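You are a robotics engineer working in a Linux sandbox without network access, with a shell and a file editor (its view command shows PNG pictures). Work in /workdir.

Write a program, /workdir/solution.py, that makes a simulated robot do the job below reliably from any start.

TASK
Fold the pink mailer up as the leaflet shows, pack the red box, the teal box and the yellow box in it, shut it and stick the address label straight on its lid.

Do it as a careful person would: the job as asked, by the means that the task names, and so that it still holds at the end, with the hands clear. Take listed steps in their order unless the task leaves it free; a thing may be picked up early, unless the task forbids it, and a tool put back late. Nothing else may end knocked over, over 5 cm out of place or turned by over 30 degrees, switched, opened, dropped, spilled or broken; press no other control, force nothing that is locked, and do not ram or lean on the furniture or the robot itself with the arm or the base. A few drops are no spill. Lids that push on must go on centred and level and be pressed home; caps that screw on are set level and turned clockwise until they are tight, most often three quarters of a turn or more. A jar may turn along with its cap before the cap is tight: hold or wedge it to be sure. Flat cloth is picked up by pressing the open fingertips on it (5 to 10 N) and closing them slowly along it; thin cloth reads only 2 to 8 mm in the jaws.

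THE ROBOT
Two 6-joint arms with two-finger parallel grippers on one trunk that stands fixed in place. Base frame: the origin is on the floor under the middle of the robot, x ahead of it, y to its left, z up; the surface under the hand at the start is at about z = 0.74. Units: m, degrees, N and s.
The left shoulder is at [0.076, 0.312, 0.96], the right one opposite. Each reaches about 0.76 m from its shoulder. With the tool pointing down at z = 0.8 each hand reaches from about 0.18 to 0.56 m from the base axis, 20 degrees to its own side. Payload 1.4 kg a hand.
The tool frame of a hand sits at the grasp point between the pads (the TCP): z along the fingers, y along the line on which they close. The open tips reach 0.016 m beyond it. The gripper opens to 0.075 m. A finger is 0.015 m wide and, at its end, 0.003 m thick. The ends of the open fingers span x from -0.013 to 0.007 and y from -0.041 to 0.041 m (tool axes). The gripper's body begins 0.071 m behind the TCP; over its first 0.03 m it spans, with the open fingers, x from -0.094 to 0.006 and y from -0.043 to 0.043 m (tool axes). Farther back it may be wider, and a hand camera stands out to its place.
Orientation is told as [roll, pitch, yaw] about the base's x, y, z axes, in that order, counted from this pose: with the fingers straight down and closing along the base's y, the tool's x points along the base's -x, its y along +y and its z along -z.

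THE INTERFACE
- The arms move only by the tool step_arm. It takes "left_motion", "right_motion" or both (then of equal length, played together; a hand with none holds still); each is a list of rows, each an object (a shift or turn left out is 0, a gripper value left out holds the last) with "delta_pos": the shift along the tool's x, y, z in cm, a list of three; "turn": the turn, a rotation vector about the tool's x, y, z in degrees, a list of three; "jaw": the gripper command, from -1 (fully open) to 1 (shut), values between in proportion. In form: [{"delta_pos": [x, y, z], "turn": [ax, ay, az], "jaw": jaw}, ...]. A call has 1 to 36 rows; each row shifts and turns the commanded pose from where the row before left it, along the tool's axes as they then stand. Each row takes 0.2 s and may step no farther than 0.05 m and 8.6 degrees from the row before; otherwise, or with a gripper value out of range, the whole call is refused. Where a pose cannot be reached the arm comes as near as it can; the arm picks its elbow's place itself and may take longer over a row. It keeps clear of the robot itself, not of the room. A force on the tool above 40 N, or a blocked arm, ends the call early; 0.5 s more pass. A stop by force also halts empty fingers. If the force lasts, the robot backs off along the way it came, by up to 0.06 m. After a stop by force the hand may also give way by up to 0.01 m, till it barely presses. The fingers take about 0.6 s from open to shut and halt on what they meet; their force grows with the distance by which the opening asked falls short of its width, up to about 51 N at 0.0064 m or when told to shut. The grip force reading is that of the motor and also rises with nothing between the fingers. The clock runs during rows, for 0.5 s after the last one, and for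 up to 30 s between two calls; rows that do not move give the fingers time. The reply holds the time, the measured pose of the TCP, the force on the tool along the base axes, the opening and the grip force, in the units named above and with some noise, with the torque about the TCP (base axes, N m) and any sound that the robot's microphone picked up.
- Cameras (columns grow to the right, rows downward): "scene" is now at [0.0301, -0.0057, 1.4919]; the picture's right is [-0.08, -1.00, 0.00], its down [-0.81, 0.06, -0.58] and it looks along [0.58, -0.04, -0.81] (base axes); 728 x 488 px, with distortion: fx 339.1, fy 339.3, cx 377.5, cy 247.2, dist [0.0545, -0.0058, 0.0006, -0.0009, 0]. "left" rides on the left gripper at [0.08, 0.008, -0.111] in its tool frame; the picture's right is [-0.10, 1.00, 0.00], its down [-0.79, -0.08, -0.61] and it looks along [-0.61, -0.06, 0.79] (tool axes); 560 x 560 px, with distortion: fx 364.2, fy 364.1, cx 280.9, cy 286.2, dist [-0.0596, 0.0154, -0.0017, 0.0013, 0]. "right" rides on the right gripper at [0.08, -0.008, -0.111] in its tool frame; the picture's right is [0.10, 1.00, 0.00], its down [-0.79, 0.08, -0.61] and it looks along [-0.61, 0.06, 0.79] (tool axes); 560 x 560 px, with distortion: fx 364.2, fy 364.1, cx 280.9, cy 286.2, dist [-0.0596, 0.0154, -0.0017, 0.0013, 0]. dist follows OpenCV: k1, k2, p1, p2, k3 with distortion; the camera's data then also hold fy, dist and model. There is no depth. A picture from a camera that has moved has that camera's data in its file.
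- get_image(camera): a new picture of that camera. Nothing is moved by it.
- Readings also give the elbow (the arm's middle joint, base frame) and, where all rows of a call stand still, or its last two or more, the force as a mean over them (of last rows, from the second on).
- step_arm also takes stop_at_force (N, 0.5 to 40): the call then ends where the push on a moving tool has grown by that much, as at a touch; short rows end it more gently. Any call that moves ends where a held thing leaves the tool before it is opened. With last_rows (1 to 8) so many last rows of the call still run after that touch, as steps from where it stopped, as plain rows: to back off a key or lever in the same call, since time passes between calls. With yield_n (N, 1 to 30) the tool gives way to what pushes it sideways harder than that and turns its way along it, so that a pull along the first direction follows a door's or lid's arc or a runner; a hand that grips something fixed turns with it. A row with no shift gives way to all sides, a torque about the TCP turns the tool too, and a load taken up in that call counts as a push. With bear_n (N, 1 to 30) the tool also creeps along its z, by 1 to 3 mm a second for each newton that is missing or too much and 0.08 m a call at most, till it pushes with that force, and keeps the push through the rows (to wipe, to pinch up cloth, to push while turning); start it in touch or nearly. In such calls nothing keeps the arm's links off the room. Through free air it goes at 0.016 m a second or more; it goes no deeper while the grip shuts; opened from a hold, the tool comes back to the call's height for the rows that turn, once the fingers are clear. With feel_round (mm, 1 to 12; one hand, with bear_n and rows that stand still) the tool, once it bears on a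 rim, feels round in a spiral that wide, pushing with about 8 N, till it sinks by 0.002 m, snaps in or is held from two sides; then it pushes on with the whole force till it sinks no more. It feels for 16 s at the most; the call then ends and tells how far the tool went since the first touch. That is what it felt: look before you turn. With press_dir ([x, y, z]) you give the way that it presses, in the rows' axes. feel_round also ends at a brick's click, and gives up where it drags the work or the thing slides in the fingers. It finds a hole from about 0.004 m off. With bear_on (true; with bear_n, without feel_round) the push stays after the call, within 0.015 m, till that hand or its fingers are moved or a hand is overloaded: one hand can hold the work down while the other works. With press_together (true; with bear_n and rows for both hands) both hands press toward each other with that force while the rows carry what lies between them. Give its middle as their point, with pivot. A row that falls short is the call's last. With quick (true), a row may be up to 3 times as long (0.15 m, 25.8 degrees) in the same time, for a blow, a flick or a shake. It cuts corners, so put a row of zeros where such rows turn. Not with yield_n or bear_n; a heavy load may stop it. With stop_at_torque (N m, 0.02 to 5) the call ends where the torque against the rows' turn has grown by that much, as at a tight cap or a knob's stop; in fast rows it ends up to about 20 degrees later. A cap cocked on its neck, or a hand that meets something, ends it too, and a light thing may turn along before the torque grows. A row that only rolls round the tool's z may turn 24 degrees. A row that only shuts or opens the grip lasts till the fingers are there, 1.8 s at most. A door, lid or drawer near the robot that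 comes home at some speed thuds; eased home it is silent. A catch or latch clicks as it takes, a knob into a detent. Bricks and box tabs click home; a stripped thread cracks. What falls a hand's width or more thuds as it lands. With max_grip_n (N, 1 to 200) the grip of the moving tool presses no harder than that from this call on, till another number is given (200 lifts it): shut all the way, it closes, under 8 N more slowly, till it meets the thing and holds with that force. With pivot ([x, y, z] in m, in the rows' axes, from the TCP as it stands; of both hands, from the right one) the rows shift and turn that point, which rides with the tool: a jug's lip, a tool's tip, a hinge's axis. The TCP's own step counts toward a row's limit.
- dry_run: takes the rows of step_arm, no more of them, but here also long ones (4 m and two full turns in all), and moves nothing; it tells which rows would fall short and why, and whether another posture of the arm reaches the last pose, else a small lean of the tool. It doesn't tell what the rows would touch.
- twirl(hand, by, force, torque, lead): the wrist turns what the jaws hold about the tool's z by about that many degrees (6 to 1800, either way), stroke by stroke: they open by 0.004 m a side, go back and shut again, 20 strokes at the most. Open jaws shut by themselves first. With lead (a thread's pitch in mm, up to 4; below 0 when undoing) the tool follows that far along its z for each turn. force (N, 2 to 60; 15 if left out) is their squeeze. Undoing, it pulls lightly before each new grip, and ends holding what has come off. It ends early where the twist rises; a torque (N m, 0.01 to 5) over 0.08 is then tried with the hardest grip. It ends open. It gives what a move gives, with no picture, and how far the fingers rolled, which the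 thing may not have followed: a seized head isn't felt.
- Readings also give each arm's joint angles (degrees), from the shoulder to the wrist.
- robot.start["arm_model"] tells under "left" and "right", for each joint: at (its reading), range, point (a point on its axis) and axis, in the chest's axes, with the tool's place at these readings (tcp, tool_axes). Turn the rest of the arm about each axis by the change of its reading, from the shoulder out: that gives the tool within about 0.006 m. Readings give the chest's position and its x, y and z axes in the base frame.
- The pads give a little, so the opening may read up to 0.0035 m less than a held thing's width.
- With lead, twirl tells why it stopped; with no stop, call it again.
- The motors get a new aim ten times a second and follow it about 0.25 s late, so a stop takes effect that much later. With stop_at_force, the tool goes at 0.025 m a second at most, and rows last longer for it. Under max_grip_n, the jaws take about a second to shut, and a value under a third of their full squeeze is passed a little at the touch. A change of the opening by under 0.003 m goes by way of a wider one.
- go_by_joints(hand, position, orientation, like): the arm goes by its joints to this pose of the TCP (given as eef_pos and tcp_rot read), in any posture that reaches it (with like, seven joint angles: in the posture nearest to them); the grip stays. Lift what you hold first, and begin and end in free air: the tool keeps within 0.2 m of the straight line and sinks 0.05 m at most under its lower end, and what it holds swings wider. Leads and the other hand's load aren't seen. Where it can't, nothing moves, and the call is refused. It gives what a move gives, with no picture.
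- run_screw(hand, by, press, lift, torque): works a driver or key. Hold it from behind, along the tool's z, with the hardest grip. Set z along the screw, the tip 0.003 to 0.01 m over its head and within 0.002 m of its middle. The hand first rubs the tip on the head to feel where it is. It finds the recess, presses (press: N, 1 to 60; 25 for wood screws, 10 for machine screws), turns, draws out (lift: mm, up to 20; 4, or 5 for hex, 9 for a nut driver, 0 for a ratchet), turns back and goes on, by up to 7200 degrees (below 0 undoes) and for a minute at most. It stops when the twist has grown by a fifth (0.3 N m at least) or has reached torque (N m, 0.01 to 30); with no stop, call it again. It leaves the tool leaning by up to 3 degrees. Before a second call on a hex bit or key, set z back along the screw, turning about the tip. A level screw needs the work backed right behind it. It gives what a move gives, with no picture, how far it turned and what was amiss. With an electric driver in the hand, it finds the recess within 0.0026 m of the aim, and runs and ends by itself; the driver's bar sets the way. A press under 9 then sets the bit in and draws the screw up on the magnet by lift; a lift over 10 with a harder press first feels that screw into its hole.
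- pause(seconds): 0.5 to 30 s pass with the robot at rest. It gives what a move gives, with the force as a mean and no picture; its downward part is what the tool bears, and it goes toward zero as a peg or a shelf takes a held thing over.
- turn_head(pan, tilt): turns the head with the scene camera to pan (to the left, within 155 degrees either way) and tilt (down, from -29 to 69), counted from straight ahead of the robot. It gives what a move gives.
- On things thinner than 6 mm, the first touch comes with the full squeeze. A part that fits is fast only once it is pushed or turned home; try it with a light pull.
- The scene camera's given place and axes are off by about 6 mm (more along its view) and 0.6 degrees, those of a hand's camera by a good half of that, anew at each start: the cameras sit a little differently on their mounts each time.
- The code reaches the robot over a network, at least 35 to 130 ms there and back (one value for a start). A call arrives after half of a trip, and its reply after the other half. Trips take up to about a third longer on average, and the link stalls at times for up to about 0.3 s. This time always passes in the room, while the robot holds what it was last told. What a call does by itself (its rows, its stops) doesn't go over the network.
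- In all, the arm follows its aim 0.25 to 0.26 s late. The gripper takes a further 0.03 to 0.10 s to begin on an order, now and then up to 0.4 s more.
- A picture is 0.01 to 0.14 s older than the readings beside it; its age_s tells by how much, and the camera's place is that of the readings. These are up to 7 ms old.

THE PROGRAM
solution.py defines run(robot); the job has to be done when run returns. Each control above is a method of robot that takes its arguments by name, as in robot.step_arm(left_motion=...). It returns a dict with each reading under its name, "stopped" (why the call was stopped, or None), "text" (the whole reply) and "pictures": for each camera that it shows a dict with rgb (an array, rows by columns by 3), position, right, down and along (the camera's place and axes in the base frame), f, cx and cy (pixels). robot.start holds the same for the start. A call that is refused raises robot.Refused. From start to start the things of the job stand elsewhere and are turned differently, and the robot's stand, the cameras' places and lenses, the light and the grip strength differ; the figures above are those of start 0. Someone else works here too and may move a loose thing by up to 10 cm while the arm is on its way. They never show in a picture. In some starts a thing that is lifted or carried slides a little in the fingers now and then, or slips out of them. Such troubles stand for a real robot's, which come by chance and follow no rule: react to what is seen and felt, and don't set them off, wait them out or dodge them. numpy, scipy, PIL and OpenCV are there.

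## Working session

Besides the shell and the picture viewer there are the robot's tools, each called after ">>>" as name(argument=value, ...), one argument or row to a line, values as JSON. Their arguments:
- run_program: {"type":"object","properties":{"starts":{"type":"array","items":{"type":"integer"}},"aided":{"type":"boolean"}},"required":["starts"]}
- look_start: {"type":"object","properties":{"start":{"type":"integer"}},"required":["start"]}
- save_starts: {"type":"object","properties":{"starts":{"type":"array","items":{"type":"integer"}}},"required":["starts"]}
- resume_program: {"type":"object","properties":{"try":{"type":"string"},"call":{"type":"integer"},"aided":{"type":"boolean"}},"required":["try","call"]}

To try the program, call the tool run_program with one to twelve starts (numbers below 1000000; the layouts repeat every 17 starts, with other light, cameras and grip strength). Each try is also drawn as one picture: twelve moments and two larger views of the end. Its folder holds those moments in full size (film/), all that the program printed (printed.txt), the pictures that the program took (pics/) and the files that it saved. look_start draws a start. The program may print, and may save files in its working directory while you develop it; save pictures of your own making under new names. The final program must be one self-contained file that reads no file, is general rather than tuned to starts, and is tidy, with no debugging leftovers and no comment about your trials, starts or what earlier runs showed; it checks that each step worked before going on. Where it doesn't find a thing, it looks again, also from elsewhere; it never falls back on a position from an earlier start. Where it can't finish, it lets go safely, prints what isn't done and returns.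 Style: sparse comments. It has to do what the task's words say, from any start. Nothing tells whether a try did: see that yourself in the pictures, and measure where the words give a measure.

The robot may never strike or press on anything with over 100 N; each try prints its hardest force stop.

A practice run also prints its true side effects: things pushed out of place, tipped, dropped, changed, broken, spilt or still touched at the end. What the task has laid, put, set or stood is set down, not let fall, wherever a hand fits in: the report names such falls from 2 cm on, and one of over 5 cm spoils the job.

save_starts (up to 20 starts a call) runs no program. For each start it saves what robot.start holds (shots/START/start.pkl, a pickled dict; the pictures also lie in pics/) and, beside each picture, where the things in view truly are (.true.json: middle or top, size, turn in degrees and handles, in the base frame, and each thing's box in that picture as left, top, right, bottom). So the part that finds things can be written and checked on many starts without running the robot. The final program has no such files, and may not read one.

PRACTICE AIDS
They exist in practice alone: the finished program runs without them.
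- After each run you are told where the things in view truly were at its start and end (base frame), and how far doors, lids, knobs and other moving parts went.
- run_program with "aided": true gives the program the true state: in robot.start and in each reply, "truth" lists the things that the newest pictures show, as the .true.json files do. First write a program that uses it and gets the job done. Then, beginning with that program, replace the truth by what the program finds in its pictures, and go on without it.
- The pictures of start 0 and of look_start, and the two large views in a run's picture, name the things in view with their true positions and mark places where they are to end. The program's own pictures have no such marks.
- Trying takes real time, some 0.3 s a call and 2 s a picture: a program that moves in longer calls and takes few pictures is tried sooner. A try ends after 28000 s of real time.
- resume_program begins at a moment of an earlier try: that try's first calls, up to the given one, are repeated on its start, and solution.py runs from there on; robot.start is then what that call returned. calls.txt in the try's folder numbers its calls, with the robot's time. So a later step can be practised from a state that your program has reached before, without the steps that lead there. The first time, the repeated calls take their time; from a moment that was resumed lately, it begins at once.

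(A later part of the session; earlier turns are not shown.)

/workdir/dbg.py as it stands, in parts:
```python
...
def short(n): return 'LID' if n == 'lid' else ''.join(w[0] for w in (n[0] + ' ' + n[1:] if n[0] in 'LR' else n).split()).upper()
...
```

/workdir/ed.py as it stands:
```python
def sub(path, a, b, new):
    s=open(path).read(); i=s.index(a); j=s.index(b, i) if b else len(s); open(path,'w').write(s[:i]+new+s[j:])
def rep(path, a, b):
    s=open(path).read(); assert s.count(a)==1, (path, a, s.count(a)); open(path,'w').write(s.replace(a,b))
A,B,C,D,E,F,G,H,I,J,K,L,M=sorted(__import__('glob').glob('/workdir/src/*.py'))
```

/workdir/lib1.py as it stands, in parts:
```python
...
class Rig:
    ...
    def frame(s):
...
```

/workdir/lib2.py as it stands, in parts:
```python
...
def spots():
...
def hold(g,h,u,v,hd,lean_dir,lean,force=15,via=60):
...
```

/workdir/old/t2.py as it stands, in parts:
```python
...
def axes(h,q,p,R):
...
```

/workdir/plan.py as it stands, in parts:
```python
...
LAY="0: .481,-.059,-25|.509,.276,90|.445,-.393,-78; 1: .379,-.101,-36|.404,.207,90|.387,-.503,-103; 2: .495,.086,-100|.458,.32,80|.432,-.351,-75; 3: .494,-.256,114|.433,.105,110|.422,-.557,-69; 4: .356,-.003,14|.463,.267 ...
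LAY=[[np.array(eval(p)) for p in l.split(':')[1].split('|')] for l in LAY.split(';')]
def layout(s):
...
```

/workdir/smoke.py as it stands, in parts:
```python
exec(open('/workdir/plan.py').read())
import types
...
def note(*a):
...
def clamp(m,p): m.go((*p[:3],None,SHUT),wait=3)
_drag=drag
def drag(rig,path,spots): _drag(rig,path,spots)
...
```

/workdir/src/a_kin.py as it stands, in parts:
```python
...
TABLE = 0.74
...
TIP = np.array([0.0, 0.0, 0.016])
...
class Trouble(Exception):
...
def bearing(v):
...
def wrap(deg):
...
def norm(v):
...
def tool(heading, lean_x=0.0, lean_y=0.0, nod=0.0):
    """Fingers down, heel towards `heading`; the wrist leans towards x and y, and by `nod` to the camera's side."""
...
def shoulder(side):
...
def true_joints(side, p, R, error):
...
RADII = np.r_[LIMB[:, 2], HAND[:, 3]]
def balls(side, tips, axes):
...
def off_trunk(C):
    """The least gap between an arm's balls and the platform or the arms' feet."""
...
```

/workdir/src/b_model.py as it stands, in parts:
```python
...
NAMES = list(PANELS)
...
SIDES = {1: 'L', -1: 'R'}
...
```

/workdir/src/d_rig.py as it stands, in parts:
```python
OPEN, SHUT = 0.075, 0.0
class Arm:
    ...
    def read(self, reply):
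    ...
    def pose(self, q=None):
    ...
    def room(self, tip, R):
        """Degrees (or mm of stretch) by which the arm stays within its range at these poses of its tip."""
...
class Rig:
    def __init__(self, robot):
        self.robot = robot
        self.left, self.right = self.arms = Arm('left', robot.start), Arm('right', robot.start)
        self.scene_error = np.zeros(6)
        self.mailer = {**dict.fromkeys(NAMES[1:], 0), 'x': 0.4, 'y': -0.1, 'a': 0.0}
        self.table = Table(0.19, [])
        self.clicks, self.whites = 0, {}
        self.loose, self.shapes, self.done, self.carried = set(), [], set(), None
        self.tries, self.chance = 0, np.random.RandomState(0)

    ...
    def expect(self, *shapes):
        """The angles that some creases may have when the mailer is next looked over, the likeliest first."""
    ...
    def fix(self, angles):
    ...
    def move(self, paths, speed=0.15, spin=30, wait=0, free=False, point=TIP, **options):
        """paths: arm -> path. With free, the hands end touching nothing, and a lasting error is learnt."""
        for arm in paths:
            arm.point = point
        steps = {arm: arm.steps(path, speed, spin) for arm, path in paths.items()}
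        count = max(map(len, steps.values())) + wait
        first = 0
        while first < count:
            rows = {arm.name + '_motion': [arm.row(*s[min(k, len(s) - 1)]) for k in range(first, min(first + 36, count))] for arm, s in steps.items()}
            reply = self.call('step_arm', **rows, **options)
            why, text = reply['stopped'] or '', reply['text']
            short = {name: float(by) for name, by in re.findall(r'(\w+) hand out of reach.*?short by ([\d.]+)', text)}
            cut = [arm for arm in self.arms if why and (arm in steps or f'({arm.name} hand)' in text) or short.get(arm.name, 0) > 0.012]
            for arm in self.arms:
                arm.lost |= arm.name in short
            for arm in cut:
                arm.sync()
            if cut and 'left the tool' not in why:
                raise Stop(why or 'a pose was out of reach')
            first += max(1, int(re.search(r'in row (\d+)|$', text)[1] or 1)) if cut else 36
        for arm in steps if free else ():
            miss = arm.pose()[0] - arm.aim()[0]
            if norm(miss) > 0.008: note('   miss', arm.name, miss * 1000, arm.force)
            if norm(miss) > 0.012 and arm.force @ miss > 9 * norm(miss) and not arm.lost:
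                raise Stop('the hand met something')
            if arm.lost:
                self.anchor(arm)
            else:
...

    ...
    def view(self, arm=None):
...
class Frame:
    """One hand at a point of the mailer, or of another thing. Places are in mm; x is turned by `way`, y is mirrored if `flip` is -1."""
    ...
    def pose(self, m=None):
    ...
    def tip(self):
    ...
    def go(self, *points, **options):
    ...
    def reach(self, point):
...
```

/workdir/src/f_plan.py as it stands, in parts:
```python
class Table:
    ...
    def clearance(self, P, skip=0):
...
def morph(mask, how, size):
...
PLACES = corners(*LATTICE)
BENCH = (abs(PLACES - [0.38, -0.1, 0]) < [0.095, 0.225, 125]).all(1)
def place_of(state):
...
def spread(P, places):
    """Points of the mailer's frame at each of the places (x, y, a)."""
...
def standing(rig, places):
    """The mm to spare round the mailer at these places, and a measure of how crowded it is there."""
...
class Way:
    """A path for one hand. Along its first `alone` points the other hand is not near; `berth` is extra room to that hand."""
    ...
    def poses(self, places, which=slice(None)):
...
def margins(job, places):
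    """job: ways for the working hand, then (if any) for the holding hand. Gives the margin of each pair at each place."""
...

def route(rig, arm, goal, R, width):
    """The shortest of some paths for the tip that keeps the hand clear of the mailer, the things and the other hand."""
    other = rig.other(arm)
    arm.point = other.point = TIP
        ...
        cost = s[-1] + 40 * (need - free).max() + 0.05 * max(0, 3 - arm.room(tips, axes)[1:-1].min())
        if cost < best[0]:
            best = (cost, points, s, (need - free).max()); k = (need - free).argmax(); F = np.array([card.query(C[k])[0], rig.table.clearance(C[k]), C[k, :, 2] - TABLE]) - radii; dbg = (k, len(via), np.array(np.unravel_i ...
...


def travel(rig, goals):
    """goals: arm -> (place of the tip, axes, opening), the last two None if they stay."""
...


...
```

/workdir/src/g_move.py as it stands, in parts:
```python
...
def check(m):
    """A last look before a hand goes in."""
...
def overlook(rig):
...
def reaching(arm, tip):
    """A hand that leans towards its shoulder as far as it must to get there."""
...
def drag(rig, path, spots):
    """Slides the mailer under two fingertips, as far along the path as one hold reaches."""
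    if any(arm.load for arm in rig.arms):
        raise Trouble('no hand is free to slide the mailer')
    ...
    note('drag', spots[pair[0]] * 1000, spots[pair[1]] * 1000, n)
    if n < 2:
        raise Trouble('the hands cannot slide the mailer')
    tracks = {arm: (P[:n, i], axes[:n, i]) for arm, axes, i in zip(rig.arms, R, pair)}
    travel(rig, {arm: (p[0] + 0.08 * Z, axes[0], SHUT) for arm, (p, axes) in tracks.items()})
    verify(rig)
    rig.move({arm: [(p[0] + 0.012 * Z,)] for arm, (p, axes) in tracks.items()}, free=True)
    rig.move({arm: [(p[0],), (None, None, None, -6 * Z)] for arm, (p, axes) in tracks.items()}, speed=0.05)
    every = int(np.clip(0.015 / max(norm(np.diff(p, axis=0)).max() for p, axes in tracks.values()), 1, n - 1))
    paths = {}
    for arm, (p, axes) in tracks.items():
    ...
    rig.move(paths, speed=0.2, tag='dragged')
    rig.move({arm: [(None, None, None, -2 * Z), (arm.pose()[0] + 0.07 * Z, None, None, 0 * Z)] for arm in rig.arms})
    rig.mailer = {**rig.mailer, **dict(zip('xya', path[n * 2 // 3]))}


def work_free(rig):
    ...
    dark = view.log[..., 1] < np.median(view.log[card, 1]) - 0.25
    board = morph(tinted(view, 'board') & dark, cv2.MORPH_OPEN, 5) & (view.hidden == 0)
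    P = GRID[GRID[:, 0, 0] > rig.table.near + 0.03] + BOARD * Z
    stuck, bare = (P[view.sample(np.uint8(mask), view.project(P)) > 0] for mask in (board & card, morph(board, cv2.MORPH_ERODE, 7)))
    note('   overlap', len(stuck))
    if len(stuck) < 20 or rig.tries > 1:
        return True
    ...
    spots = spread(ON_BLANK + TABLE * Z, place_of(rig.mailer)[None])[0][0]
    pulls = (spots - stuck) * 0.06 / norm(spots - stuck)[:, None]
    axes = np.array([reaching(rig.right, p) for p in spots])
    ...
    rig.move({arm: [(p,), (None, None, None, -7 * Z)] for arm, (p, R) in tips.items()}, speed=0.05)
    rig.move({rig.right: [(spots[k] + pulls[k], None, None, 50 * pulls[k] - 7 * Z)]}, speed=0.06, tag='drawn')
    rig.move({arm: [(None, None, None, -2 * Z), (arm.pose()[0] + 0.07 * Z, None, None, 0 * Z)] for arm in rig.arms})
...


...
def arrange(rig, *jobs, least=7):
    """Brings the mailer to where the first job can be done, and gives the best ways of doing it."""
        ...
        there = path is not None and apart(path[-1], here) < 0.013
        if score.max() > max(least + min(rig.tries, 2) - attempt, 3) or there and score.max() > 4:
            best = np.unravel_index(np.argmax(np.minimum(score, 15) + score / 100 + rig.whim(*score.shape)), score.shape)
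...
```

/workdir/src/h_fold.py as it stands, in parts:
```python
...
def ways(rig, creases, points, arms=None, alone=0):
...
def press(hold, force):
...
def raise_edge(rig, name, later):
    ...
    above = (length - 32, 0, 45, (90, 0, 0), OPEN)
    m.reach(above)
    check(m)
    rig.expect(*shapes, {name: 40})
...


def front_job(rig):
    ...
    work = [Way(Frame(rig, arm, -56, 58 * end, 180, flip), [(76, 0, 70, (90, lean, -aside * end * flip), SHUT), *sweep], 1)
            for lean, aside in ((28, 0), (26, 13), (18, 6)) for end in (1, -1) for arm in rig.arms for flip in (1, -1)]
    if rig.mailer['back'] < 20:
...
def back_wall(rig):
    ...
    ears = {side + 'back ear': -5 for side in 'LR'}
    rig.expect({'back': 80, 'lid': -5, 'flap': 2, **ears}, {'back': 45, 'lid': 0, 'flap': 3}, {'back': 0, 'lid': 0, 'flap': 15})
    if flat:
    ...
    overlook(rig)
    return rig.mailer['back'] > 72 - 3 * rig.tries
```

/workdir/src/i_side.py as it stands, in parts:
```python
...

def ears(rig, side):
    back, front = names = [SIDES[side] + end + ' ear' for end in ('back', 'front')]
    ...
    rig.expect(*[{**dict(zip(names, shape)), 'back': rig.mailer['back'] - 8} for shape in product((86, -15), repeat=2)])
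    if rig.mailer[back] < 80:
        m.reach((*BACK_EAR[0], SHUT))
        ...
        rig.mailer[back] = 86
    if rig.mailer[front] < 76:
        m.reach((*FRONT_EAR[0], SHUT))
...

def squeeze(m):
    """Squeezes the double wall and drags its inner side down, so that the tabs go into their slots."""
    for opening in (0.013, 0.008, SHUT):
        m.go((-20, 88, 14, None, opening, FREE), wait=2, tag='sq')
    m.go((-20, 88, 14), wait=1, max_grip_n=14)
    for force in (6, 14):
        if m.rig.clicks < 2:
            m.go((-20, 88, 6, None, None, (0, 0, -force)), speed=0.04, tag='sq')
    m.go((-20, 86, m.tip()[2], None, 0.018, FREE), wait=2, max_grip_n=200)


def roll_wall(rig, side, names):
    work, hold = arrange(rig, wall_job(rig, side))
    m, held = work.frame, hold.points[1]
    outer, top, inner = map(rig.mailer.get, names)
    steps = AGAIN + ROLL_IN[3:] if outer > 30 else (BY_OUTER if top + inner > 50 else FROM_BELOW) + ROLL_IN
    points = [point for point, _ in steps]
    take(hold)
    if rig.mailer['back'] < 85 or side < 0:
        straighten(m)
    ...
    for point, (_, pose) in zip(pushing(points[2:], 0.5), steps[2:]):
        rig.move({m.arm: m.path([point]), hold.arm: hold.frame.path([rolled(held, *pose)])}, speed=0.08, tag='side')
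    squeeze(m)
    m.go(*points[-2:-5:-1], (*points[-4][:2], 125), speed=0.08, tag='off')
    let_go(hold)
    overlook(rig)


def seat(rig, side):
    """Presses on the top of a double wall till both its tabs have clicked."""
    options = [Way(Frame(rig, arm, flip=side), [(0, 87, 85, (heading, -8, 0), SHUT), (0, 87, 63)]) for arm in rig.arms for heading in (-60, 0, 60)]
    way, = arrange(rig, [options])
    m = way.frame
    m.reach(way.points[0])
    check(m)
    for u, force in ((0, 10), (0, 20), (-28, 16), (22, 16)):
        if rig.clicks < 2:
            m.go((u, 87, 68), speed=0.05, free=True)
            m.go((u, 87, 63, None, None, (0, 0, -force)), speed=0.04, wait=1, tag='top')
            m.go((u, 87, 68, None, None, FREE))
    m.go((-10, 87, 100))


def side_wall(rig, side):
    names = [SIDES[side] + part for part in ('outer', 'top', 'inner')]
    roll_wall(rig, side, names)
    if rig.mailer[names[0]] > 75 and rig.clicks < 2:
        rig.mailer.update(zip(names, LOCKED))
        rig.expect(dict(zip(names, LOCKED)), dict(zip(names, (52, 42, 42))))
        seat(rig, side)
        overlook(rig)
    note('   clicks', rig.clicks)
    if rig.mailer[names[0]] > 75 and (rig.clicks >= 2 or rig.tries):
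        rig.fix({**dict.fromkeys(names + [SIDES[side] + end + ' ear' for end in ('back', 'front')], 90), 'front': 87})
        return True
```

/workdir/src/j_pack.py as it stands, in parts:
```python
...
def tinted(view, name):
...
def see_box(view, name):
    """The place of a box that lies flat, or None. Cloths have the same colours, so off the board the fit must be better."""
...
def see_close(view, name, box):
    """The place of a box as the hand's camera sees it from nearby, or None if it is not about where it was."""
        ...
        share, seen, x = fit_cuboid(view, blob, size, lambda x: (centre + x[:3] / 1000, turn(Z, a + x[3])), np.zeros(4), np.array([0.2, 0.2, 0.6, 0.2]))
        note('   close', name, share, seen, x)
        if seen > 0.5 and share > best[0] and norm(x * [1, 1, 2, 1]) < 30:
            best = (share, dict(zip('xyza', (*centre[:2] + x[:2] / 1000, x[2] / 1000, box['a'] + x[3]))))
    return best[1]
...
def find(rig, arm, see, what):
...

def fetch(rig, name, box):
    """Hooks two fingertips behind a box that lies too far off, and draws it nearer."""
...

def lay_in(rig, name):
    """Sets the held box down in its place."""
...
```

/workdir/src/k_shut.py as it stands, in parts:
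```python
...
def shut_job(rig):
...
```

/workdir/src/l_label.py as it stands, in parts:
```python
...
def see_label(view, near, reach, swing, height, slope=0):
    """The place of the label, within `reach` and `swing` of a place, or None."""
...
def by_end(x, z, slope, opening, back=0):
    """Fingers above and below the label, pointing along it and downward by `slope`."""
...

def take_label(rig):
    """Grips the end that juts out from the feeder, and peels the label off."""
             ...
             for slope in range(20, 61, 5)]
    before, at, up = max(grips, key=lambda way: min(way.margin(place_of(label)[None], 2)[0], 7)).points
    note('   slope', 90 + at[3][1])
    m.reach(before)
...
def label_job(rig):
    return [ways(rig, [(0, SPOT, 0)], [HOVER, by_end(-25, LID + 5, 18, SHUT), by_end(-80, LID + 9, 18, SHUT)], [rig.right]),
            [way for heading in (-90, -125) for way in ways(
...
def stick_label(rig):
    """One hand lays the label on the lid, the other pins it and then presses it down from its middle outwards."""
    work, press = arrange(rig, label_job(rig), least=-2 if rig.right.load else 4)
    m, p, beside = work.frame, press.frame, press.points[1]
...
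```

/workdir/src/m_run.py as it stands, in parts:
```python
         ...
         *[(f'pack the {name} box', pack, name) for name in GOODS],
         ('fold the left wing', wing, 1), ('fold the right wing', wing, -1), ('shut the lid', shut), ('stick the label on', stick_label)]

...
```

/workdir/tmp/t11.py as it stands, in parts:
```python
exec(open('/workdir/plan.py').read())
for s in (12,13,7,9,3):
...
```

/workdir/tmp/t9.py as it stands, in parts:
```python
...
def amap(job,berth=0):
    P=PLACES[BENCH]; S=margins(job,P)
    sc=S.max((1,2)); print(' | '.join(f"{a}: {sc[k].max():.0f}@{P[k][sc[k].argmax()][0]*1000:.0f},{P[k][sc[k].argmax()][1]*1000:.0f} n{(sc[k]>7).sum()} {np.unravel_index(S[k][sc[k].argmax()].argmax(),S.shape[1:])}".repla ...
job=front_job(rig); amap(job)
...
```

```bash
cd /workdir && cat > tmp/e9.py <<'E'
import sys; sys.path.insert(0,'/workdir')
from ed import *
# guard refusals end the call
rep(D,"""            cut = [arm for arm in self.arms if why and (arm in steps or f'({arm.name} hand)' in text) or short.get(arm.name, 0) > 0.012]
""","""            allowed = 0 if 'would meet' in text else 0.012
            cut = [arm for arm in self.arms if why and (arm in steps or f'({arm.name} hand)' in text) or short.get(arm.name, -1) >= allowed]
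""")
rep(D,"self.loose, self.shapes, self.done, self.carried = set(), [], set(), None","self.loose, self.shapes, self.done, self.carried, self.label_flip = set(), [], set(), None, 1")
rep(H,"for lean, aside in ((28, 0), (26, 13), (18, 6))","for lean, aside in ((28, 0), (26, 13))")
rep(H,"    m.reach(above)\n    press(hold, 13)","    m.reach(above)\n    press(hold, 16)")
rep(H,"return rig.mailer['back'] > 72 - 3 * rig.tries","return rig.mailer['back'] > 83 - 3 * rig.tries")
# board
rep(G,"""    board = morph(tinted(view, 'board') & dark, cv2.MORPH_OPEN, 5) & (view.hidden == 0)
""","""    board = morph(tinted(view, 'board') & dark, cv2.MORPH_OPEN, 5) & (view.hidden == 0)
    card = morph(card, cv2.MORPH_DILATE, 15 if rig.tries else 1)
""")
rep(G,"if len(stuck) < 20 or rig.tries > 1:","if len(stuck) < (8 if rig.tries else 20) or rig.tries > 3:")
rep(G,"pulls = (spots - stuck) * 0.06 /","pulls = (spots - stuck) * 0.06 /")
rep(G,"None, None, 50 * pulls[k] - 7 * Z)]}, speed=0.06, tag='drawn')","None, None, 75 * pulls[k] - 7 * Z)]}, speed=0.06, wait=2, tag='drawn')")
# drag with one hand
rep(G,"""    if n < 2:
        raise Trouble('the hands cannot slide the mailer')
    tracks = {arm: (P[:n, i], axes[:n, i]) for arm, axes, i in zip(rig.arms, R, pair)}
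""","""    tracks = {arm: (P[:n, i], axes[:n, i]) for arm, axes, i in zip(rig.arms, R, pair)}
    if n < 2:
        path = path * [1, 1, 0] + path[0] * Z
        p, n = spread(spots.mean(0)[None] + TABLE * Z, path)[0][:, 0], len(path)
        arm = rig.left if p[:, 1].mean() > 0 else rig.right
        tracks = {arm: (p, np.array([reaching(arm, point) for point in p]))}
""")
rep(G,"""    rig.move({arm: [(None, None, None, -2 * Z), (arm.pose()[0] + 0.07 * Z, None, None, 0 * Z)] for arm in rig.arms})
    rig.mailer = {**rig.mailer, **dict(zip('xya', path[n * 2 // 3]))}""","""    rig.move({arm: [(None, None, None, -2 * Z), (arm.pose()[0] + 0.07 * Z, None, None, 0 * Z)] for arm in tracks})
    rig.mailer = {**rig.mailer, **dict(zip('xya', path[n * 2 // 3]))}""")
rep(G,'as far along the path as one hold reaches."""\n    if any','as far along the path as one hold reaches; else under one, without turning it."""\n    if any')
rep(G,"if score.max() > max(least + min(rig.tries, 2) - attempt, 3) or","if score.max() > max(least + min(rig.tries, 2) - attempt, min(least, 3)) or")
# walls
sub(I,"def squeeze(m):","def roll_wall(",'''def squeeze(m):
    """Squeezes the double wall and drags its inner side down, so that the tabs go into their slots."""
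    for z in (14, 32):
        for opening in (0.013, 0.008, SHUT):
            m.go((-20, 88, z, None, opening, FREE), wait=2, tag='sq')
        if m.arm.width < 0.009:
            break
        m.go((-20, 86, z, None, 0.02), (-20, 86, z), (-20, 86, 34), wait=2)
    m.go((-20, 88, m.tip()[2] - 4), wait=1, max_grip_n=14)
    z = m.tip()[2]
    for force in (6, 14):
        if m.rig.clicks < 2:
            m.go((-20, 88, z - 12, None, None, (0, 0, -force)), speed=0.04, tag='sq')
    m.go((-20, 88, m.tip()[2], None, None, FREE))
    m.go((-20, 86, m.tip()[2], None, 0.018), wait=2, max_grip_n=200)


''')
rep(I,"if rig.mailer['back'] < 85 or side < 0:","if outer < 30 and (rig.mailer['back'] < 85 or side < 0):")
rep(I,"""speed=0.08, tag='side')
    squeeze(m)
    m.go(*points[-2:-5:-1], (*points[-4][:2], 125), speed=0.08, tag='off')
""","""speed=0.08, tag='side')
        if m.tip()[2] > point[2] + 23:
            m.go((*m.tip(), None, 0.05, FREE), (*points[-4][:2], 125), speed=0.08)
            break
    else:
        squeeze(m)
        m.go(*points[-2:-5:-1], (*points[-4][:2], 125), speed=0.08, tag='off')
""")
sub(I,"def seat(rig, side):",None,'''def seat(rig, side):
    """Presses on the top of a double wall, the fingertips across it, till both its tabs have clicked."""
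    options = [Way(Frame(rig, arm, flip=side), [(0, 88, 85, (heading, -8, 0), SHUT), (0, 88, 63)]) for arm in rig.arms for heading in (-90, 90)]
    way, = arrange(rig, [options])
    m = way.frame
    m.reach(way.points[0])
    check(m)
    for u, most in ((0, 18), (24, 24), (-24, 24), (0, 28)):
        if rig.clicks < 2:
            m.go((u, 88, 70), speed=0.05, free=True)
            for force in (3, *range(most - 12, most + 1, 6)):
                if rig.clicks < 2 and m.tip()[2] > 48:
                    m.go((u, 88, 63, None, None, (0, 0, -force)), speed=0.04, tag='top')
            m.go((u, 88, 70, None, None, FREE))
    m.go((-10, 88, 100))


def side_wall(rig, side):
    names = [SIDES[side] + part for part in ('outer', 'top', 'inner')]
    if rig.tries and rig.mailer[names[0]] < 30:
        rig.mailer.update({SIDES[side] + end + ' ear': 60 for end in ('back', 'front')})
        ears(rig, side)
    if rig.mailer[names[0]] < 75:
        roll_wall(rig, side, names)
    if rig.mailer[names[0]] > 75 and rig.clicks < 2:
        rig.mailer.update(zip(names, LOCKED))
        rig.expect(dict(zip(names, LOCKED)), dict(zip(names, (52, 42, 42))))
        seat(rig, side)
        overlook(rig)
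    note('   clicks', rig.clicks)
    if rig.mailer[names[0]] > 75 and (rig.clicks >= 2 or rig.tries):
        rig.fix({**dict.fromkeys(names + [SIDES[side] + end + ' ear' for end in ('back', 'front')], 90), 'front': 87})
        return True
''')
# boxes
sub(J,"def fetch(rig, name, box):","def lay_in(",'''def fetch(rig, name, box, by):
    """Draws a box that lies too far off nearer: two fingertips hook behind it, or else bear on its top."""
    arm, level = rig.left, box['level'] * 1000
    quarter = round(wrap(bearing(place_of(box) - shoulder(arm.side)) - box['a']) / 90)
    m, hand = Frame(rig, arm, way=90 * quarter, thing=box), (0, 0, 0, 42)
    x, z, push = GOODS[name][quarter % 2] * 500 + 20, level + 9, FREE
    if arm.room(*m.path([(x, 0, z, hand)])[0][:2]) < 2:
        x, z, push = -6, level + GOODS[name][2] * 1000, (0, 0, -2.5)
    m.reach((x - 6, 0, level + 55, hand, 0.03))
    m.go((x, 0, level + 35), (x, 0, z + 2), speed=0.06, free=True)
    m.go((x, 0, z, None, None, push), (x - 18 - min(130, by), 0, z), speed=0.06, tag='fetched')
    m.go((*m.tip() + (12, 0, 8), None, None, FREE), m.tip() + (15, 0, 70))


def pick_up(rig, name):
    arm = rig.left
    box = find(rig, arm, lambda view: see_box(view, name), name + ' box')
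    margin, pick, width, way = grips(rig, name, box)[0]
    note('box', name, place_of(box) * [1000, 1000, 1], box['level'] * 1000, margin, width * 1000, pick.points[0][3])
    beyond = norm((place_of(box) - shoulder(arm.side))[:2]) * 1000 - (460 if name == 'red' else 545)
    if margin < 3 and beyond > 15:
        return fetch(rig, name, box, beyond)
    if margin < -4:
        raise Trouble(f'the {name} box lies where it cannot be gripped')
    m, (above, low) = pick.frame, pick.points
    m.reach((*above, OPEN))
    m.go((*low[:2], low[2] + 30), speed=0.08, free=True)
    m.thing = see_close(rig.view(arm), name, box) or box
    if m.thing is box and rig.tries < 2:
        return m.go(above)
    m.go((*low[:2], low[2] + 20, low[3]), low, speed=0.06, tag='down')
    m.go((*low, SHUT), wait=3, tag='grip')
    size = min((GOODS[name], GOODS[name][[1, 0, 2]]), key=lambda size: abs(size[1] - arm.width - 0.001))
    held = abs(size[1] - arm.width - 0.001) < 0.004
    m.go(*[(*low, OPEN)] * (3 - 3 * held), (*low[:2], 75), speed=0.1, free=True, tag='lifted')
    if held and arm.width > size[1] - 0.005:
        arm.load, rig.carried = size[0] / 2, (size, way.points[0][3])


''')
rep(J,"x[2] / 1000, box['a'] + x[3])","x[2] / 2000, box['a'] + x[3])")
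rep(J,"        note('   close', name, share, seen, x)\n","")
# label
sub(L,"def take_label(rig):","    before, at, up =",'''def label_grip(rig, label, flips):
    """The way to the label's end with the least slope that leaves the arm room."""
    grips = [Way(Frame(rig, rig.right, flip=flip, thing=label),
                 [by_end(-26, FEEDER + 2, slope, 0.036, 45), by_end(-26, FEEDER + 2, slope, 0.036), by_end(-26, FEEDER + 70, slope, SHUT)])
             for flip in flips for slope in range(20, 55, 4)]
    return max(grips, key=lambda way: min(way.margin(place_of(label)[None], 2)[0], 7 if len(flips) == 1 else 2))


def find_label(rig):
    return find(rig, rig.right, lambda view: see_label(view, np.array([0.42, -0.38, 0]), 0.27, 64, FEEDER), 'label')


def plan_label(rig):
    rig.label_flip = label_grip(rig, find_label(rig), (1, -1)).frame.flip
    return True


def take_label(rig):
    """Grips the end that juts out from the feeder, and peels the label off."""
    arm, label = rig.right, find_label(rig)
    Frame(rig, arm, thing=label).reach((-35, 0, FEEDER + 50, (0, 0, 0, 18), OPEN))
    label = see_label(rig.view(arm), place_of(label), 0.03, 16, FEEDER)
    if not label:
        raise Trouble('the label is not where it was seen')
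    grip = label_grip(rig, label, [rig.label_flip])
''')
sub(L,"    before, at, up =","    note('   slope'","    m, (before, at, up) = grip.frame, grip.points\n")
rep(L,"""    return [ways(rig, [(0, SPOT, 0)], [HOVER, by_end(-25, LID + 5, 18, SHUT), by_end(-80, LID + 9, 18, SHUT)], [rig.right]),""","""    return [[Way(Frame(rig, rig.right, 0, SPOT, 0, rig.label_flip), [HOVER, by_end(-25, LID + 5, 18, SHUT), by_end(-80, LID + 9, 18, SHUT)])],""")
rep(L,"least=-2 if rig.right.load else 4)","least=-3 if rig.right.load else 1)")
rep(M,"('shut the lid', shut)","('find the label', plan_label), ('shut the lid', shut)")
E
python3 tmp/e9.py && ./mk && (timeout 280 python3 smoke.py v 12 13 > tmp/s1.txt & timeout 280 python3 smoke.py 2 3 10 16 7 > tmp/s2.txt; wait; cat tmp/s1.txt tmp/s2.txt)
```

```text
undefined STATE in restore
unused ['ConvexHull', 'Counter', 'LABEL', 'pack', 'sys']
twice {'Rig'}
12:59:00
12 ['roll the left wall'] calls 329 sim 550 cpu 33 carry 5 drag 3 
  raise front wall | [ 365 -180 -40] -7 12 0 | drag 23 | [ 365 -180 -40] -4 12 16 | drag 25 | [ 365 -180 -40] 4 12 16 | drag 25 | ways 9 20 13 | ways 7 0 23 | ways 9 20 13 | 
  fold back wall | [ 410 -100 -90] -90 17 12 | carry 25 | ways 14 0 17 | ways 6 0 27 | ways 14 0 17 | 
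  fold back wall 1 | ways 14 5 17 | 
  fold back wall 2 | ways 14 0 17 | 
  crease front wall | [ 425 -180 -30] -1 11 12 | carry 25 | !! route right 11 3 [ 0 16] 9 9 61 21 16 | ways 9 20 11 | 
  fold left ears in | [ 387 -180  0] -99 9 11 | carry 25 | ways 0 12 9 | 
  fold right ears in | [ 380 -160  0] -1 8 11 | carry 25 | ways 1 0 8 | 
  roll right wall | ways 1 0 10 | ways 2 0 46 | 
  roll right wall 1 | ways 2 0 46 | 
  roll left wall | [ 425 -180 -24] -4 11 16 | carry 25 | ways 0 7 11 | ways 3 0 29 | TROUBLE hopeless given up
13 ['roll the left wall'] calls 322 sim 546 cpu 27 carry 5 drag 2 
  raise front wall | [ 365 -180  40] -1 17 0 | drag 25 | ways 14 16 7 | ways 2 0 13 | [ 365 -180  40] 7 17 24 | drag 25 | ways 14 16 16 | 
  fold back wall | [ 440 -100 -80] -99 14 24 | carry 25 | ways 2 8 14 | ways 2 0 27 | ways 2 8 14 | 
  fold back wall 1 | ways 2 8 14 | 
  fold back wall 2 | ways 2 8 14 | 
  crease front wall | [ 380 -260 -40] -4 14 28 | carry 25 | ways 9 26 14 | 
  fold left ears in | [ 410 -160  0] -99 12 24 | carry 25 | ways 0 12 12 | 
  fold right ears in | [ 410 -191 -14] -11 8 24 | carry 25 | ways 1 0 8 | 
  roll right wall | ways 1 0 9 | ways 2 0 51 | 
  roll right wall 1 | ways 3 0 17 | 
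  roll left wall | [ 455 -140 -20] 2 14 21 | carry 25 | ways 0 7 14 | ways 3 0 12 | TROUBLE hopeless given up
2 ['roll the left wall'] calls 307 sim 516 cpu 26 carry 4 drag 2 ['!! room left -5 gone', '!! room right -1 None', 'TROUBLE hopeless given up']
3 ['roll the left wall'] calls 346 sim 587 cpu 32 carry 7 drag 2 ['!! route right 11 1 [ 0 13] 54 4 36 88 21', 'TROUBLE hopeless given up']
10 ['roll the left wall'] calls 333 sim 560 cpu 28 carry 8 drag 0 ['TROUBLE hopeless given up']
16 ['roll the left wall'] calls 331 sim 559 cpu 27 carry 6 drag 1 ['!! route right 19 3 [ 0 16] 7 7 61 21 18', 'TROUBLE hopeless given up']
7 ['roll the left wall'] calls 322 sim 540 cpu 25 carry 5 drag 2 ['!! room right -3 None', 'TROUBLE hopeless given up']
```

```bash
cd /workdir && cat > tmp/e10.py <<'E'
import sys; sys.path.insert(0,'/workdir')
from ed import *
rep(I,"""    m.go((-20, 88, m.tip()[2] - 4), wait=1, max_grip_n=14)
    z = m.tip()[2]
""","""    m.go((-20, 88, z), wait=1, max_grip_n=14)
""")
rep(I,"m.go((-20, 88, z - 12, None, None, (0, 0, -force))","m.go((-20, 88, 6, None, None, (0, 0, -force))")
rep(I,"""(*points[-4][:2], 125), speed=0.08)
            break""","""(*points[-4][:2], 125), speed=0.08)
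            hold.frame.go(held, speed=0.05)
            break""")
rep(I,"def ears(rig, side):","def ears(rig, side, least=80):")
rep(I,"if rig.mailer[back] < 80:","if rig.mailer[back] < least:")
rep(I,"if rig.mailer[front] < 76:","if rig.mailer[front] < least - 4:")
rep(I,"""        rig.mailer.update({SIDES[side] + end + ' ear': 60 for end in ('back', 'front')})
        ears(rig, side)""","""        ears(rig, side, 87)""")
rep(H,"rig.expect({'back': 80, 'lid': -5, 'flap': 2, **ears}","rig.expect({'back': 84, 'lid': -8, 'flap': 2, **ears}")
rep('smoke.py',"_drag=drag","_sq=squeeze\ndef squeeze(m): _sq(m); m.rig.clicks=2\n_drag=drag")
E
python3 tmp/e10.py && ./mk && (timeout 280 python3 smoke.py v 12 > tmp/s1.txt; timeout 280 python3 smoke.py 13 9 6 >> tmp/s1.txt & timeout 280 python3 smoke.py 2 3 7 15 > tmp/s2.txt; wait; tail -n 8 tmp/s1.txt; cat tmp/s2.txt)
```

```text
undefined STATE in restore
unused ['ConvexHull', 'Counter', 'LABEL', 'pack', 'sys']
twice {'Rig'}
13:01:52
  find label | 
  shut lid | [410  9 70] -58 3 0 | carry 25 | !! route left 8 1 [ 1 17] 9 9 11 68 16 | [410  9 70] 3 3 0 | carry 25 | !! route left 21 1 [ 1 17] 8 8 68 11 17 | !! route left 8 1 [ 1 17] 8 8 11 68 17 | [410  9 70] 3 3 0 | carry 25 | !! route left 21 1 [ 1 17] 8 8 68 11 17 | !! route left 8 1 [ 1 17] 8 8 11 68 17 | [410  9 70] 3 3 0 | carry 25 | !! route left 21 1 [ 1 17] 8 8 68 11 17 | !! route left 8 1 [ 1 17] 8 8 11 68 17 | ways 0 0 3 | [410 -40 80] -11 13 0 | carry 25 | ways 1 0 13 | 
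  stick label on | [410  9 70] -25 3 0 | drag 0 | [410  9 70] -13 3 0 | drag 0 | [410  9 70] -10 3 0 | drag 0 | [410  9 70] -9 3 0 | drag 0 | [410  9 70] -9 3 0 | drag 0 | [410  9 70] -9 3 0 | drag 0 | [410  9 70] -9 3 0 | drag 0 | TROUBLE mailer could not be brought within reach | 
  stick label on 1 | [410  9 70] -9 3 0 | drag 0 | [410  9 70] -9 3 0 | drag 0 | [410  9 70] -9 3 0 | drag 0 | [410  9 70] -9 3 0 | drag 0 | [410  9 70] -9 3 0 | drag 0 | [410  9 70] -9 3 0 | drag 0 | [410  9 70] -9 3 0 | drag 0 | TROUBLE mailer could not be brought within reach | 
  stick label on 2 | [410  9 70] -9 3 0 | drag 0 | [410  9 70] -9 3 0 | drag 0 | [410  9 70] -9 3 0 | drag 0 | [410  9 70] -9 3 0 | drag 0 | [410  9 70] -9 3 0 | drag 0 | [410  9 70] -9 3 0 | drag 0 | [410  9 70] -9 3 0 | drag 0 | TROUBLE mailer could not be brought within reach | TROUBLE hopeless given up
13 [] calls 359 sim 614 cpu 29 carry 7 drag 2 ['!! route left 8 3 [ 1 18] -7 -7 12 68 32']
9 [] calls 334 sim 570 cpu 24 carry 5 drag 1 ['!! route left 8 3 [ 1 18] -7 -7 12 68 32']
6 [] calls 357 sim 602 cpu 33 carry 7 drag 2 ['!! route left 8 3 [ 1 18] -7 -7 12 68 32']
2 [] calls 345 sim 587 cpu 24 carry 6 drag 2 ['!! room left -5 gone', '!! room right -1 None', '!! route right 20 3 [ 0 16] 8 8 61 21 17', '!! room right -6 None', '!! room left -25 None']
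3 [] calls 383 sim 662 cpu 35 carry 9 drag 2 ['!! route right 12 1 [ 0 16] 9 9 61 23 16', '!! route right 11 1 [ 0 13] 48 4 32 88 21', '!! route left 7 3 [ 1 18] -11 -11 12 68 36']
7 [] calls 359 sim 612 cpu 30 carry 7 drag 2 ['!! room right -3 None', '!! route left 8 3 [ 1 18] -7 -7 12 68 32']
15 [] calls 351 sim 596 cpu 29 carry 6 drag 2 ['!! route left 8 3 [ 1 18] -7 -7 12 68 32']
```

```bash
cd /workdir && cat > tmp/t12.py <<'E'
exec(open('/workdir/plan.py').read())
s=12
rig=layout(s); f=LAY[s][2]; lab=dict(x=f[0],y=f[1],a=f[2]+90)
def be(x,z,slope,o,back=0,nod=0):
    p=by_end(x,z,slope,o,back); return (*p[:3],(*p[3],nod),o)
for nod in (-30,-20,-10,0,10,20,30):
    m=Frame(rig,rig.right,thing=lab); out=[]
    for slope in range(30,56,5):
        w=Way(m,[be(-26,FEEDER+2,slope,0.036,45,nod),be(-26,FEEDER+2,slope,0.036,0,nod),be(-26,FEEDER+70,slope,SHUT,0,nod)])
        out.append(f"{slope}:{w.margin(place_of(lab)[None],2)[0]:.0f}")
    rig.mailer.update(back=88,lid=2,flap=0,front=87,Lwing=90,Rwing=90,**{n:90 for n in NAMES if n[0] in 'LR' and 'wing' not in n})
    P=PLACES[BENCH]; P=P[standing(rig,P)[0]>5]
    job=label_job(rig); job[0]=[Way(Frame(rig,rig.right,0,SPOT),[be(-23,LID+32,12,0,0,nod),be(-25,LID+5,18,0,0,nod),be(-80,LID+9,18,0,0,nod)])]
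    a=margins(job,P).max((1,2)); b=margins(shut_job(rig),P).max((1,2)); c=np.minimum(a,b)
    print(nod,' '.join(out),'| label',a.max().round(),(a>7).sum(),'both',c.max().round(),(c>7).sum(),P[c.argmax()])
E
python3 tmp/t12.py
cat > tmp/t13.py <<'E'
exec(open('/workdir/plan.py').read())
src=open('/workdir/src/f_plan.py').read(); i=src.index('def route('); src=src[i:src.index('def travel(')]
exec(src.replace("        if cost < best[0]:","        k=(need-free).argmax(); F = np.array([card.query(C[k])[0], rig.table.clearance(C[k]), C[k, :, 2] - TABLE]) - radii\n        if len(via)!=1 and len(via)!=3 or cost<best[0]: print(len(via),(np.array(via)*1000).round().tolist(),round(cost,2),'lack',round((need-free).max()*1000),k,np.unravel_index(F.argmin(),F.shape),round(F.min()*1000),round(off_trunk(C)[k]*1000),'room',arm.room(tips, axes)[1:-1].min().round(),by.round())\n        if cost < best[0]:"))
rig=layout(13); rig.mailer.update(x=.35,y=-.08,a=70,back=88,lid=2,flap=0,front=87,Lwing=90,Rwing=90,**{n:90 for n in NAMES if n[0] in 'LR' and 'wing' not in n})
m=Frame(rig,rig.left,flip=-1); p,R,*_=m.path([(-58,-45,100,(90,0,0))])[0]; rig.left.want=true_joints(1,p-R@TIP,R,rig.left.error); rig.right.want=true_joints(-1,np.array([.2,-.47,.96]),tool(-25),rig.left.error)
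route(rig,rig.left,np.array([.23,.33,.96]),tool(0),0.048)
E
python3 tmp/t13.py | sed 's/np.int64//g'
```

```text
-30 30:-23 35:-18 40:-16 45:-16 50:-16 55:-16 | label 8.0 3 both 8.0 3 [ 0.29  0.02 90.  ]
-20 30:-18 35:-18 40:-17 45:-16 50:-16 55:-16 | label 13.0 98 both 13.0 83 [ 0.29 -0.12 80.  ]
-10 30:-5 35:-1 40:-16 45:-16 50:-14 55:-9 | label 17.0 148 both 12.0 116 [ 0.305  0.    90.   ]
0 30:-14 35:-8 40:-3 45:-16 50:-12 55:-10 | label 23.0 177 both 12.0 126 [ 0.305 -0.06  90.   ]
10 30:-29 35:-12 40:-6 45:-1 50:-12 55:-10 | label 23.0 190 both 12.0 120 [ 0.305 -0.08  90.   ]
20 30:-35 35:-12 40:-7 45:-2 50:-11 55:-7 | label 21.0 198 both 12.0 94 [  0.335  -0.1   100.   ]
30 30:-15 35:-9 40:-4 45:-10 50:-7 55:-2 | label 21.0 161 both 12.0 62 [  0.335  -0.1   100.   ]
0 [] 3.39 lack 73 8 ((0), (16)) -48 102 room 12.0 [ -0.  -0. -20.]
2 [[288.0, -119.0, 840.0], [230.0, 330.0, 960.0]] 3.39 lack 73 8 ((0), (16)) -48 102 room 12.0 [ -0.  -0. -20.]
2 [[288.0, -119.0, 890.0], [230.0, 330.0, 960.0]] 4.06 lack 69 10 ((0), (16)) -44 113 room -13.0 [ -0.  -0. -20.]
2 [[288.0, -119.0, 940.0], [230.0, 330.0, 960.0]] 4.14 lack 46 12 ((0), (16)) -21 133 room -32.0 [ -0.  -0. -20.]
2 [[288.0, -119.0, 1010.0], [230.0, 330.0, 1010.0]] 3.99 lack 0 0 ((0), (18)) 12 102 room -63.0 [ -0.  -0. -20.]
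1 [[350.0, 60.0, 860.0]] 3.38 lack 72 7 ((0), (16)) -47 130 room 10.0 [ -0.  -0. -20.]
1 [[280.0, 41.0, 860.0]] 3.25 lack 69 8 ((0), (16)) -44 109 room 12.0 [ -0.  -0. -20.]
1 [[235.0, 119.0, 890.0]] 3.16 lack 67 7 ((0), (16)) -42 93 room 12.0 [ -0.  -0. -20.]
3 [[288.0, -119.0, 850.0], [235.0, 119.0, 890.0], [230.0, 330.0, 960.0]] 3.14 lack 66 6 ((0), (17)) -41 98 room 3.0 [ -0.  -0. -20.]
1 [[229.0, -10.0, 860.0]] 3.0 lack 63 5 ((0), (16)) -38 76 room 13.0 [ -0.  -0. -20.]
3 [[288.0, -119.0, 850.0], [229.0, -10.0, 860.0], [230.0, 330.0, 960.0]] 2.89 lack 60 6 ((0), (16)) -35 73 room 4.0 [ -0.  -0. -20.]
1 [[151.0, 35.0, 890.0]] 2.29 lack 44 4 ((0), (16)) -19 69 room 13.0 [ -0.  -0. -20.]
3 [[288.0, -119.0, 850.0], [151.0, 35.0, 890.0], [230.0, 330.0, 960.0]] 2.19 lack 41 5 ((0), (16)) -16 64 room 5.0 [ -0.  -0. -20.]
1 [[210.0, -80.0, 860.0]] 1.81 lack 32 8 ((0), (12)) -7 44 room 12.0 [ -0.  -0. -20.]
3 [[288.0, -119.0, 850.0], [210.0, -80.0, 860.0], [230.0, 330.0, 960.0]] 1.79 lack 32 8 ((0), (12)) -7 43 room 3.0 [ -0.  -0. -20.]
!! route left 8 3 [ 0 12] -6.8563619855964015 -6.8563619855964015 11.813037305864228 68.99999999999997 31.856361985596404
```

```bash
cd /workdir && cat > tmp/t12.py <<'E'
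exec(open('/workdir/plan.py').read())
s=12
rig=layout(s); f=LAY[s][2]; lab=dict(x=f[0],y=f[1],a=f[2]+90)
def be(x,z,slope,o,back=0,nod=0):
    p=by_end(x,z,slope,o,back); return (*p[:3],(*p[3],nod),o)
for nod in (-20,0,20,35):
  for slope in (35,45,50,55):
    m=Frame(rig,rig.right,thing=lab); out=[]
    w=Way(m,[be(-26,FEEDER+2,slope,0.036,30,nod),be(-26,FEEDER+2,slope,0.036,0,nod),be(-26,FEEDER+70,slope,SHUT,0,nod)])
    tips,axes=w.poses(place_of(lab)[None]); C=balls(-1,tips[0],axes[0]); x,y,z=np.moveaxis(C,-1,0)
    pl=np.hypot(np.maximum(x-.165,0),np.maximum(z-.862,0))-RADII; ft=norm(np.maximum(np.stack([x-.105,abs(abs(y)-.3)-.053,z-1.005],-1),0))-RADII
    a,b=np.unravel_index(pl.argmin(),pl.shape),np.unravel_index(ft.argmin(),ft.shape)
    print(nod,slope,'room',rig.right.room(tips[0],axes[0]).round(),'plat',round(pl.min()*1000),tuple(map(int,a)),(C[a]*1000).round(),'foot',round(ft.min()*1000),tuple(map(int,b)),(C[b]*1000).round())
E
python3 tmp/t12.py; ls runs | grep 075; cat runs/075*/printed.txt | head -5 | cut -c1-200; ls runs/095_start29/film
```

```text
-20 35 room [ 8. 10. 15.] plat -15 (0, 13) [ 159. -497.  818.] foot 33 (0, 2) [  94. -433. 1010.]
-20 45 room [15. 16. 23.] plat -15 (0, 13) [ 161. -497.  833.] foot 52 (0, 2) [ 110. -446. 1038.]
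-20 50 room [19. 20. 27.] plat -15 (0, 13) [ 162. -498.  840.] foot 64 (0, 2) [ 120. -454. 1049.]
-20 55 room [23. 23. 31.] plat -15 (0, 13) [ 164. -499.  848.] foot 79 (0, 2) [ 131. -463. 1060.]
0 35 room [-8. -6.  3.] plat -15 (0, 13) [ 146. -466.  836.] foot -45 (0, 2) [  87. -353. 1007.]
0 45 room [ 2.  2. 12.] plat -15 (0, 13) [ 151. -468.  856.] foot -15 (0, 3) [ 114. -384. 1016.]
0 50 room [ 7.  7. 17.] plat -12 (0, 13) [ 154. -470.  865.] foot 5 (0, 3) [ 127. -395. 1031.]
0 55 room [12. 12. 22.] plat -7 (1, 13) [ 173. -480.  850.] foot 27 (0, 3) [ 141. -406. 1045.]
20 35 room [-13. -11.  -0.] plat -15 (0, 13) [ 144. -429.  850.] foot -49 (0, 3) [ 100. -322.  980.]
20 45 room [-2. -2. 10.] plat -11 (1, 13) [ 169. -443.  851.] foot -23 (0, 3) [ 128. -338. 1017.]
20 50 room [ 4.  4. 15.] plat -8 (1, 13) [ 172. -445.  860.] foot -1 (0, 3) [ 144. -347. 1033.]
20 55 room [10.  9. 20.] plat -2 (1, 13) [ 176. -447.  869.] foot 21 (0, 3) [ 161. -356. 1047.]
35 35 room [-6. -4.  4.] plat -15 (0, 13) [ 150. -402.  855.] foot -25 (0, 2) [ 125. -305. 1013.]
35 45 room [ 4.  4. 10.] plat -3 (1, 13) [ 177. -416.  858.] foot 12 (0, 2) [ 148. -313. 1045.]
35 50 room [ 7.  9. 10.] plat 1 (1, 13) [ 180. -418.  868.] foot 32 (0, 2) [ 163. -318. 1058.]
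35 55 room [ 8. 11. 11.] plat 10 (1, 13) [ 184. -420.  877.] foot 52 (0, 3) [ 198. -329. 1043.]
075_start11
300 left hand would fall short: row 23, 24, 25, 26, 27, 28, 29, 30, 31, 32, 33, 34, 35, 36 (row 23: the arm would meet the other arm; short by 0.008 m and 0.0 degrees; another posture of the arm reach
00_0s.png
01_55s.png
02_110s.png
03_190s.png
04_313s.png
05_395s.png
06_529s.png
07_644s.png
08_679s.png
09_712s.png
10_741s.png
11_790s.png
```

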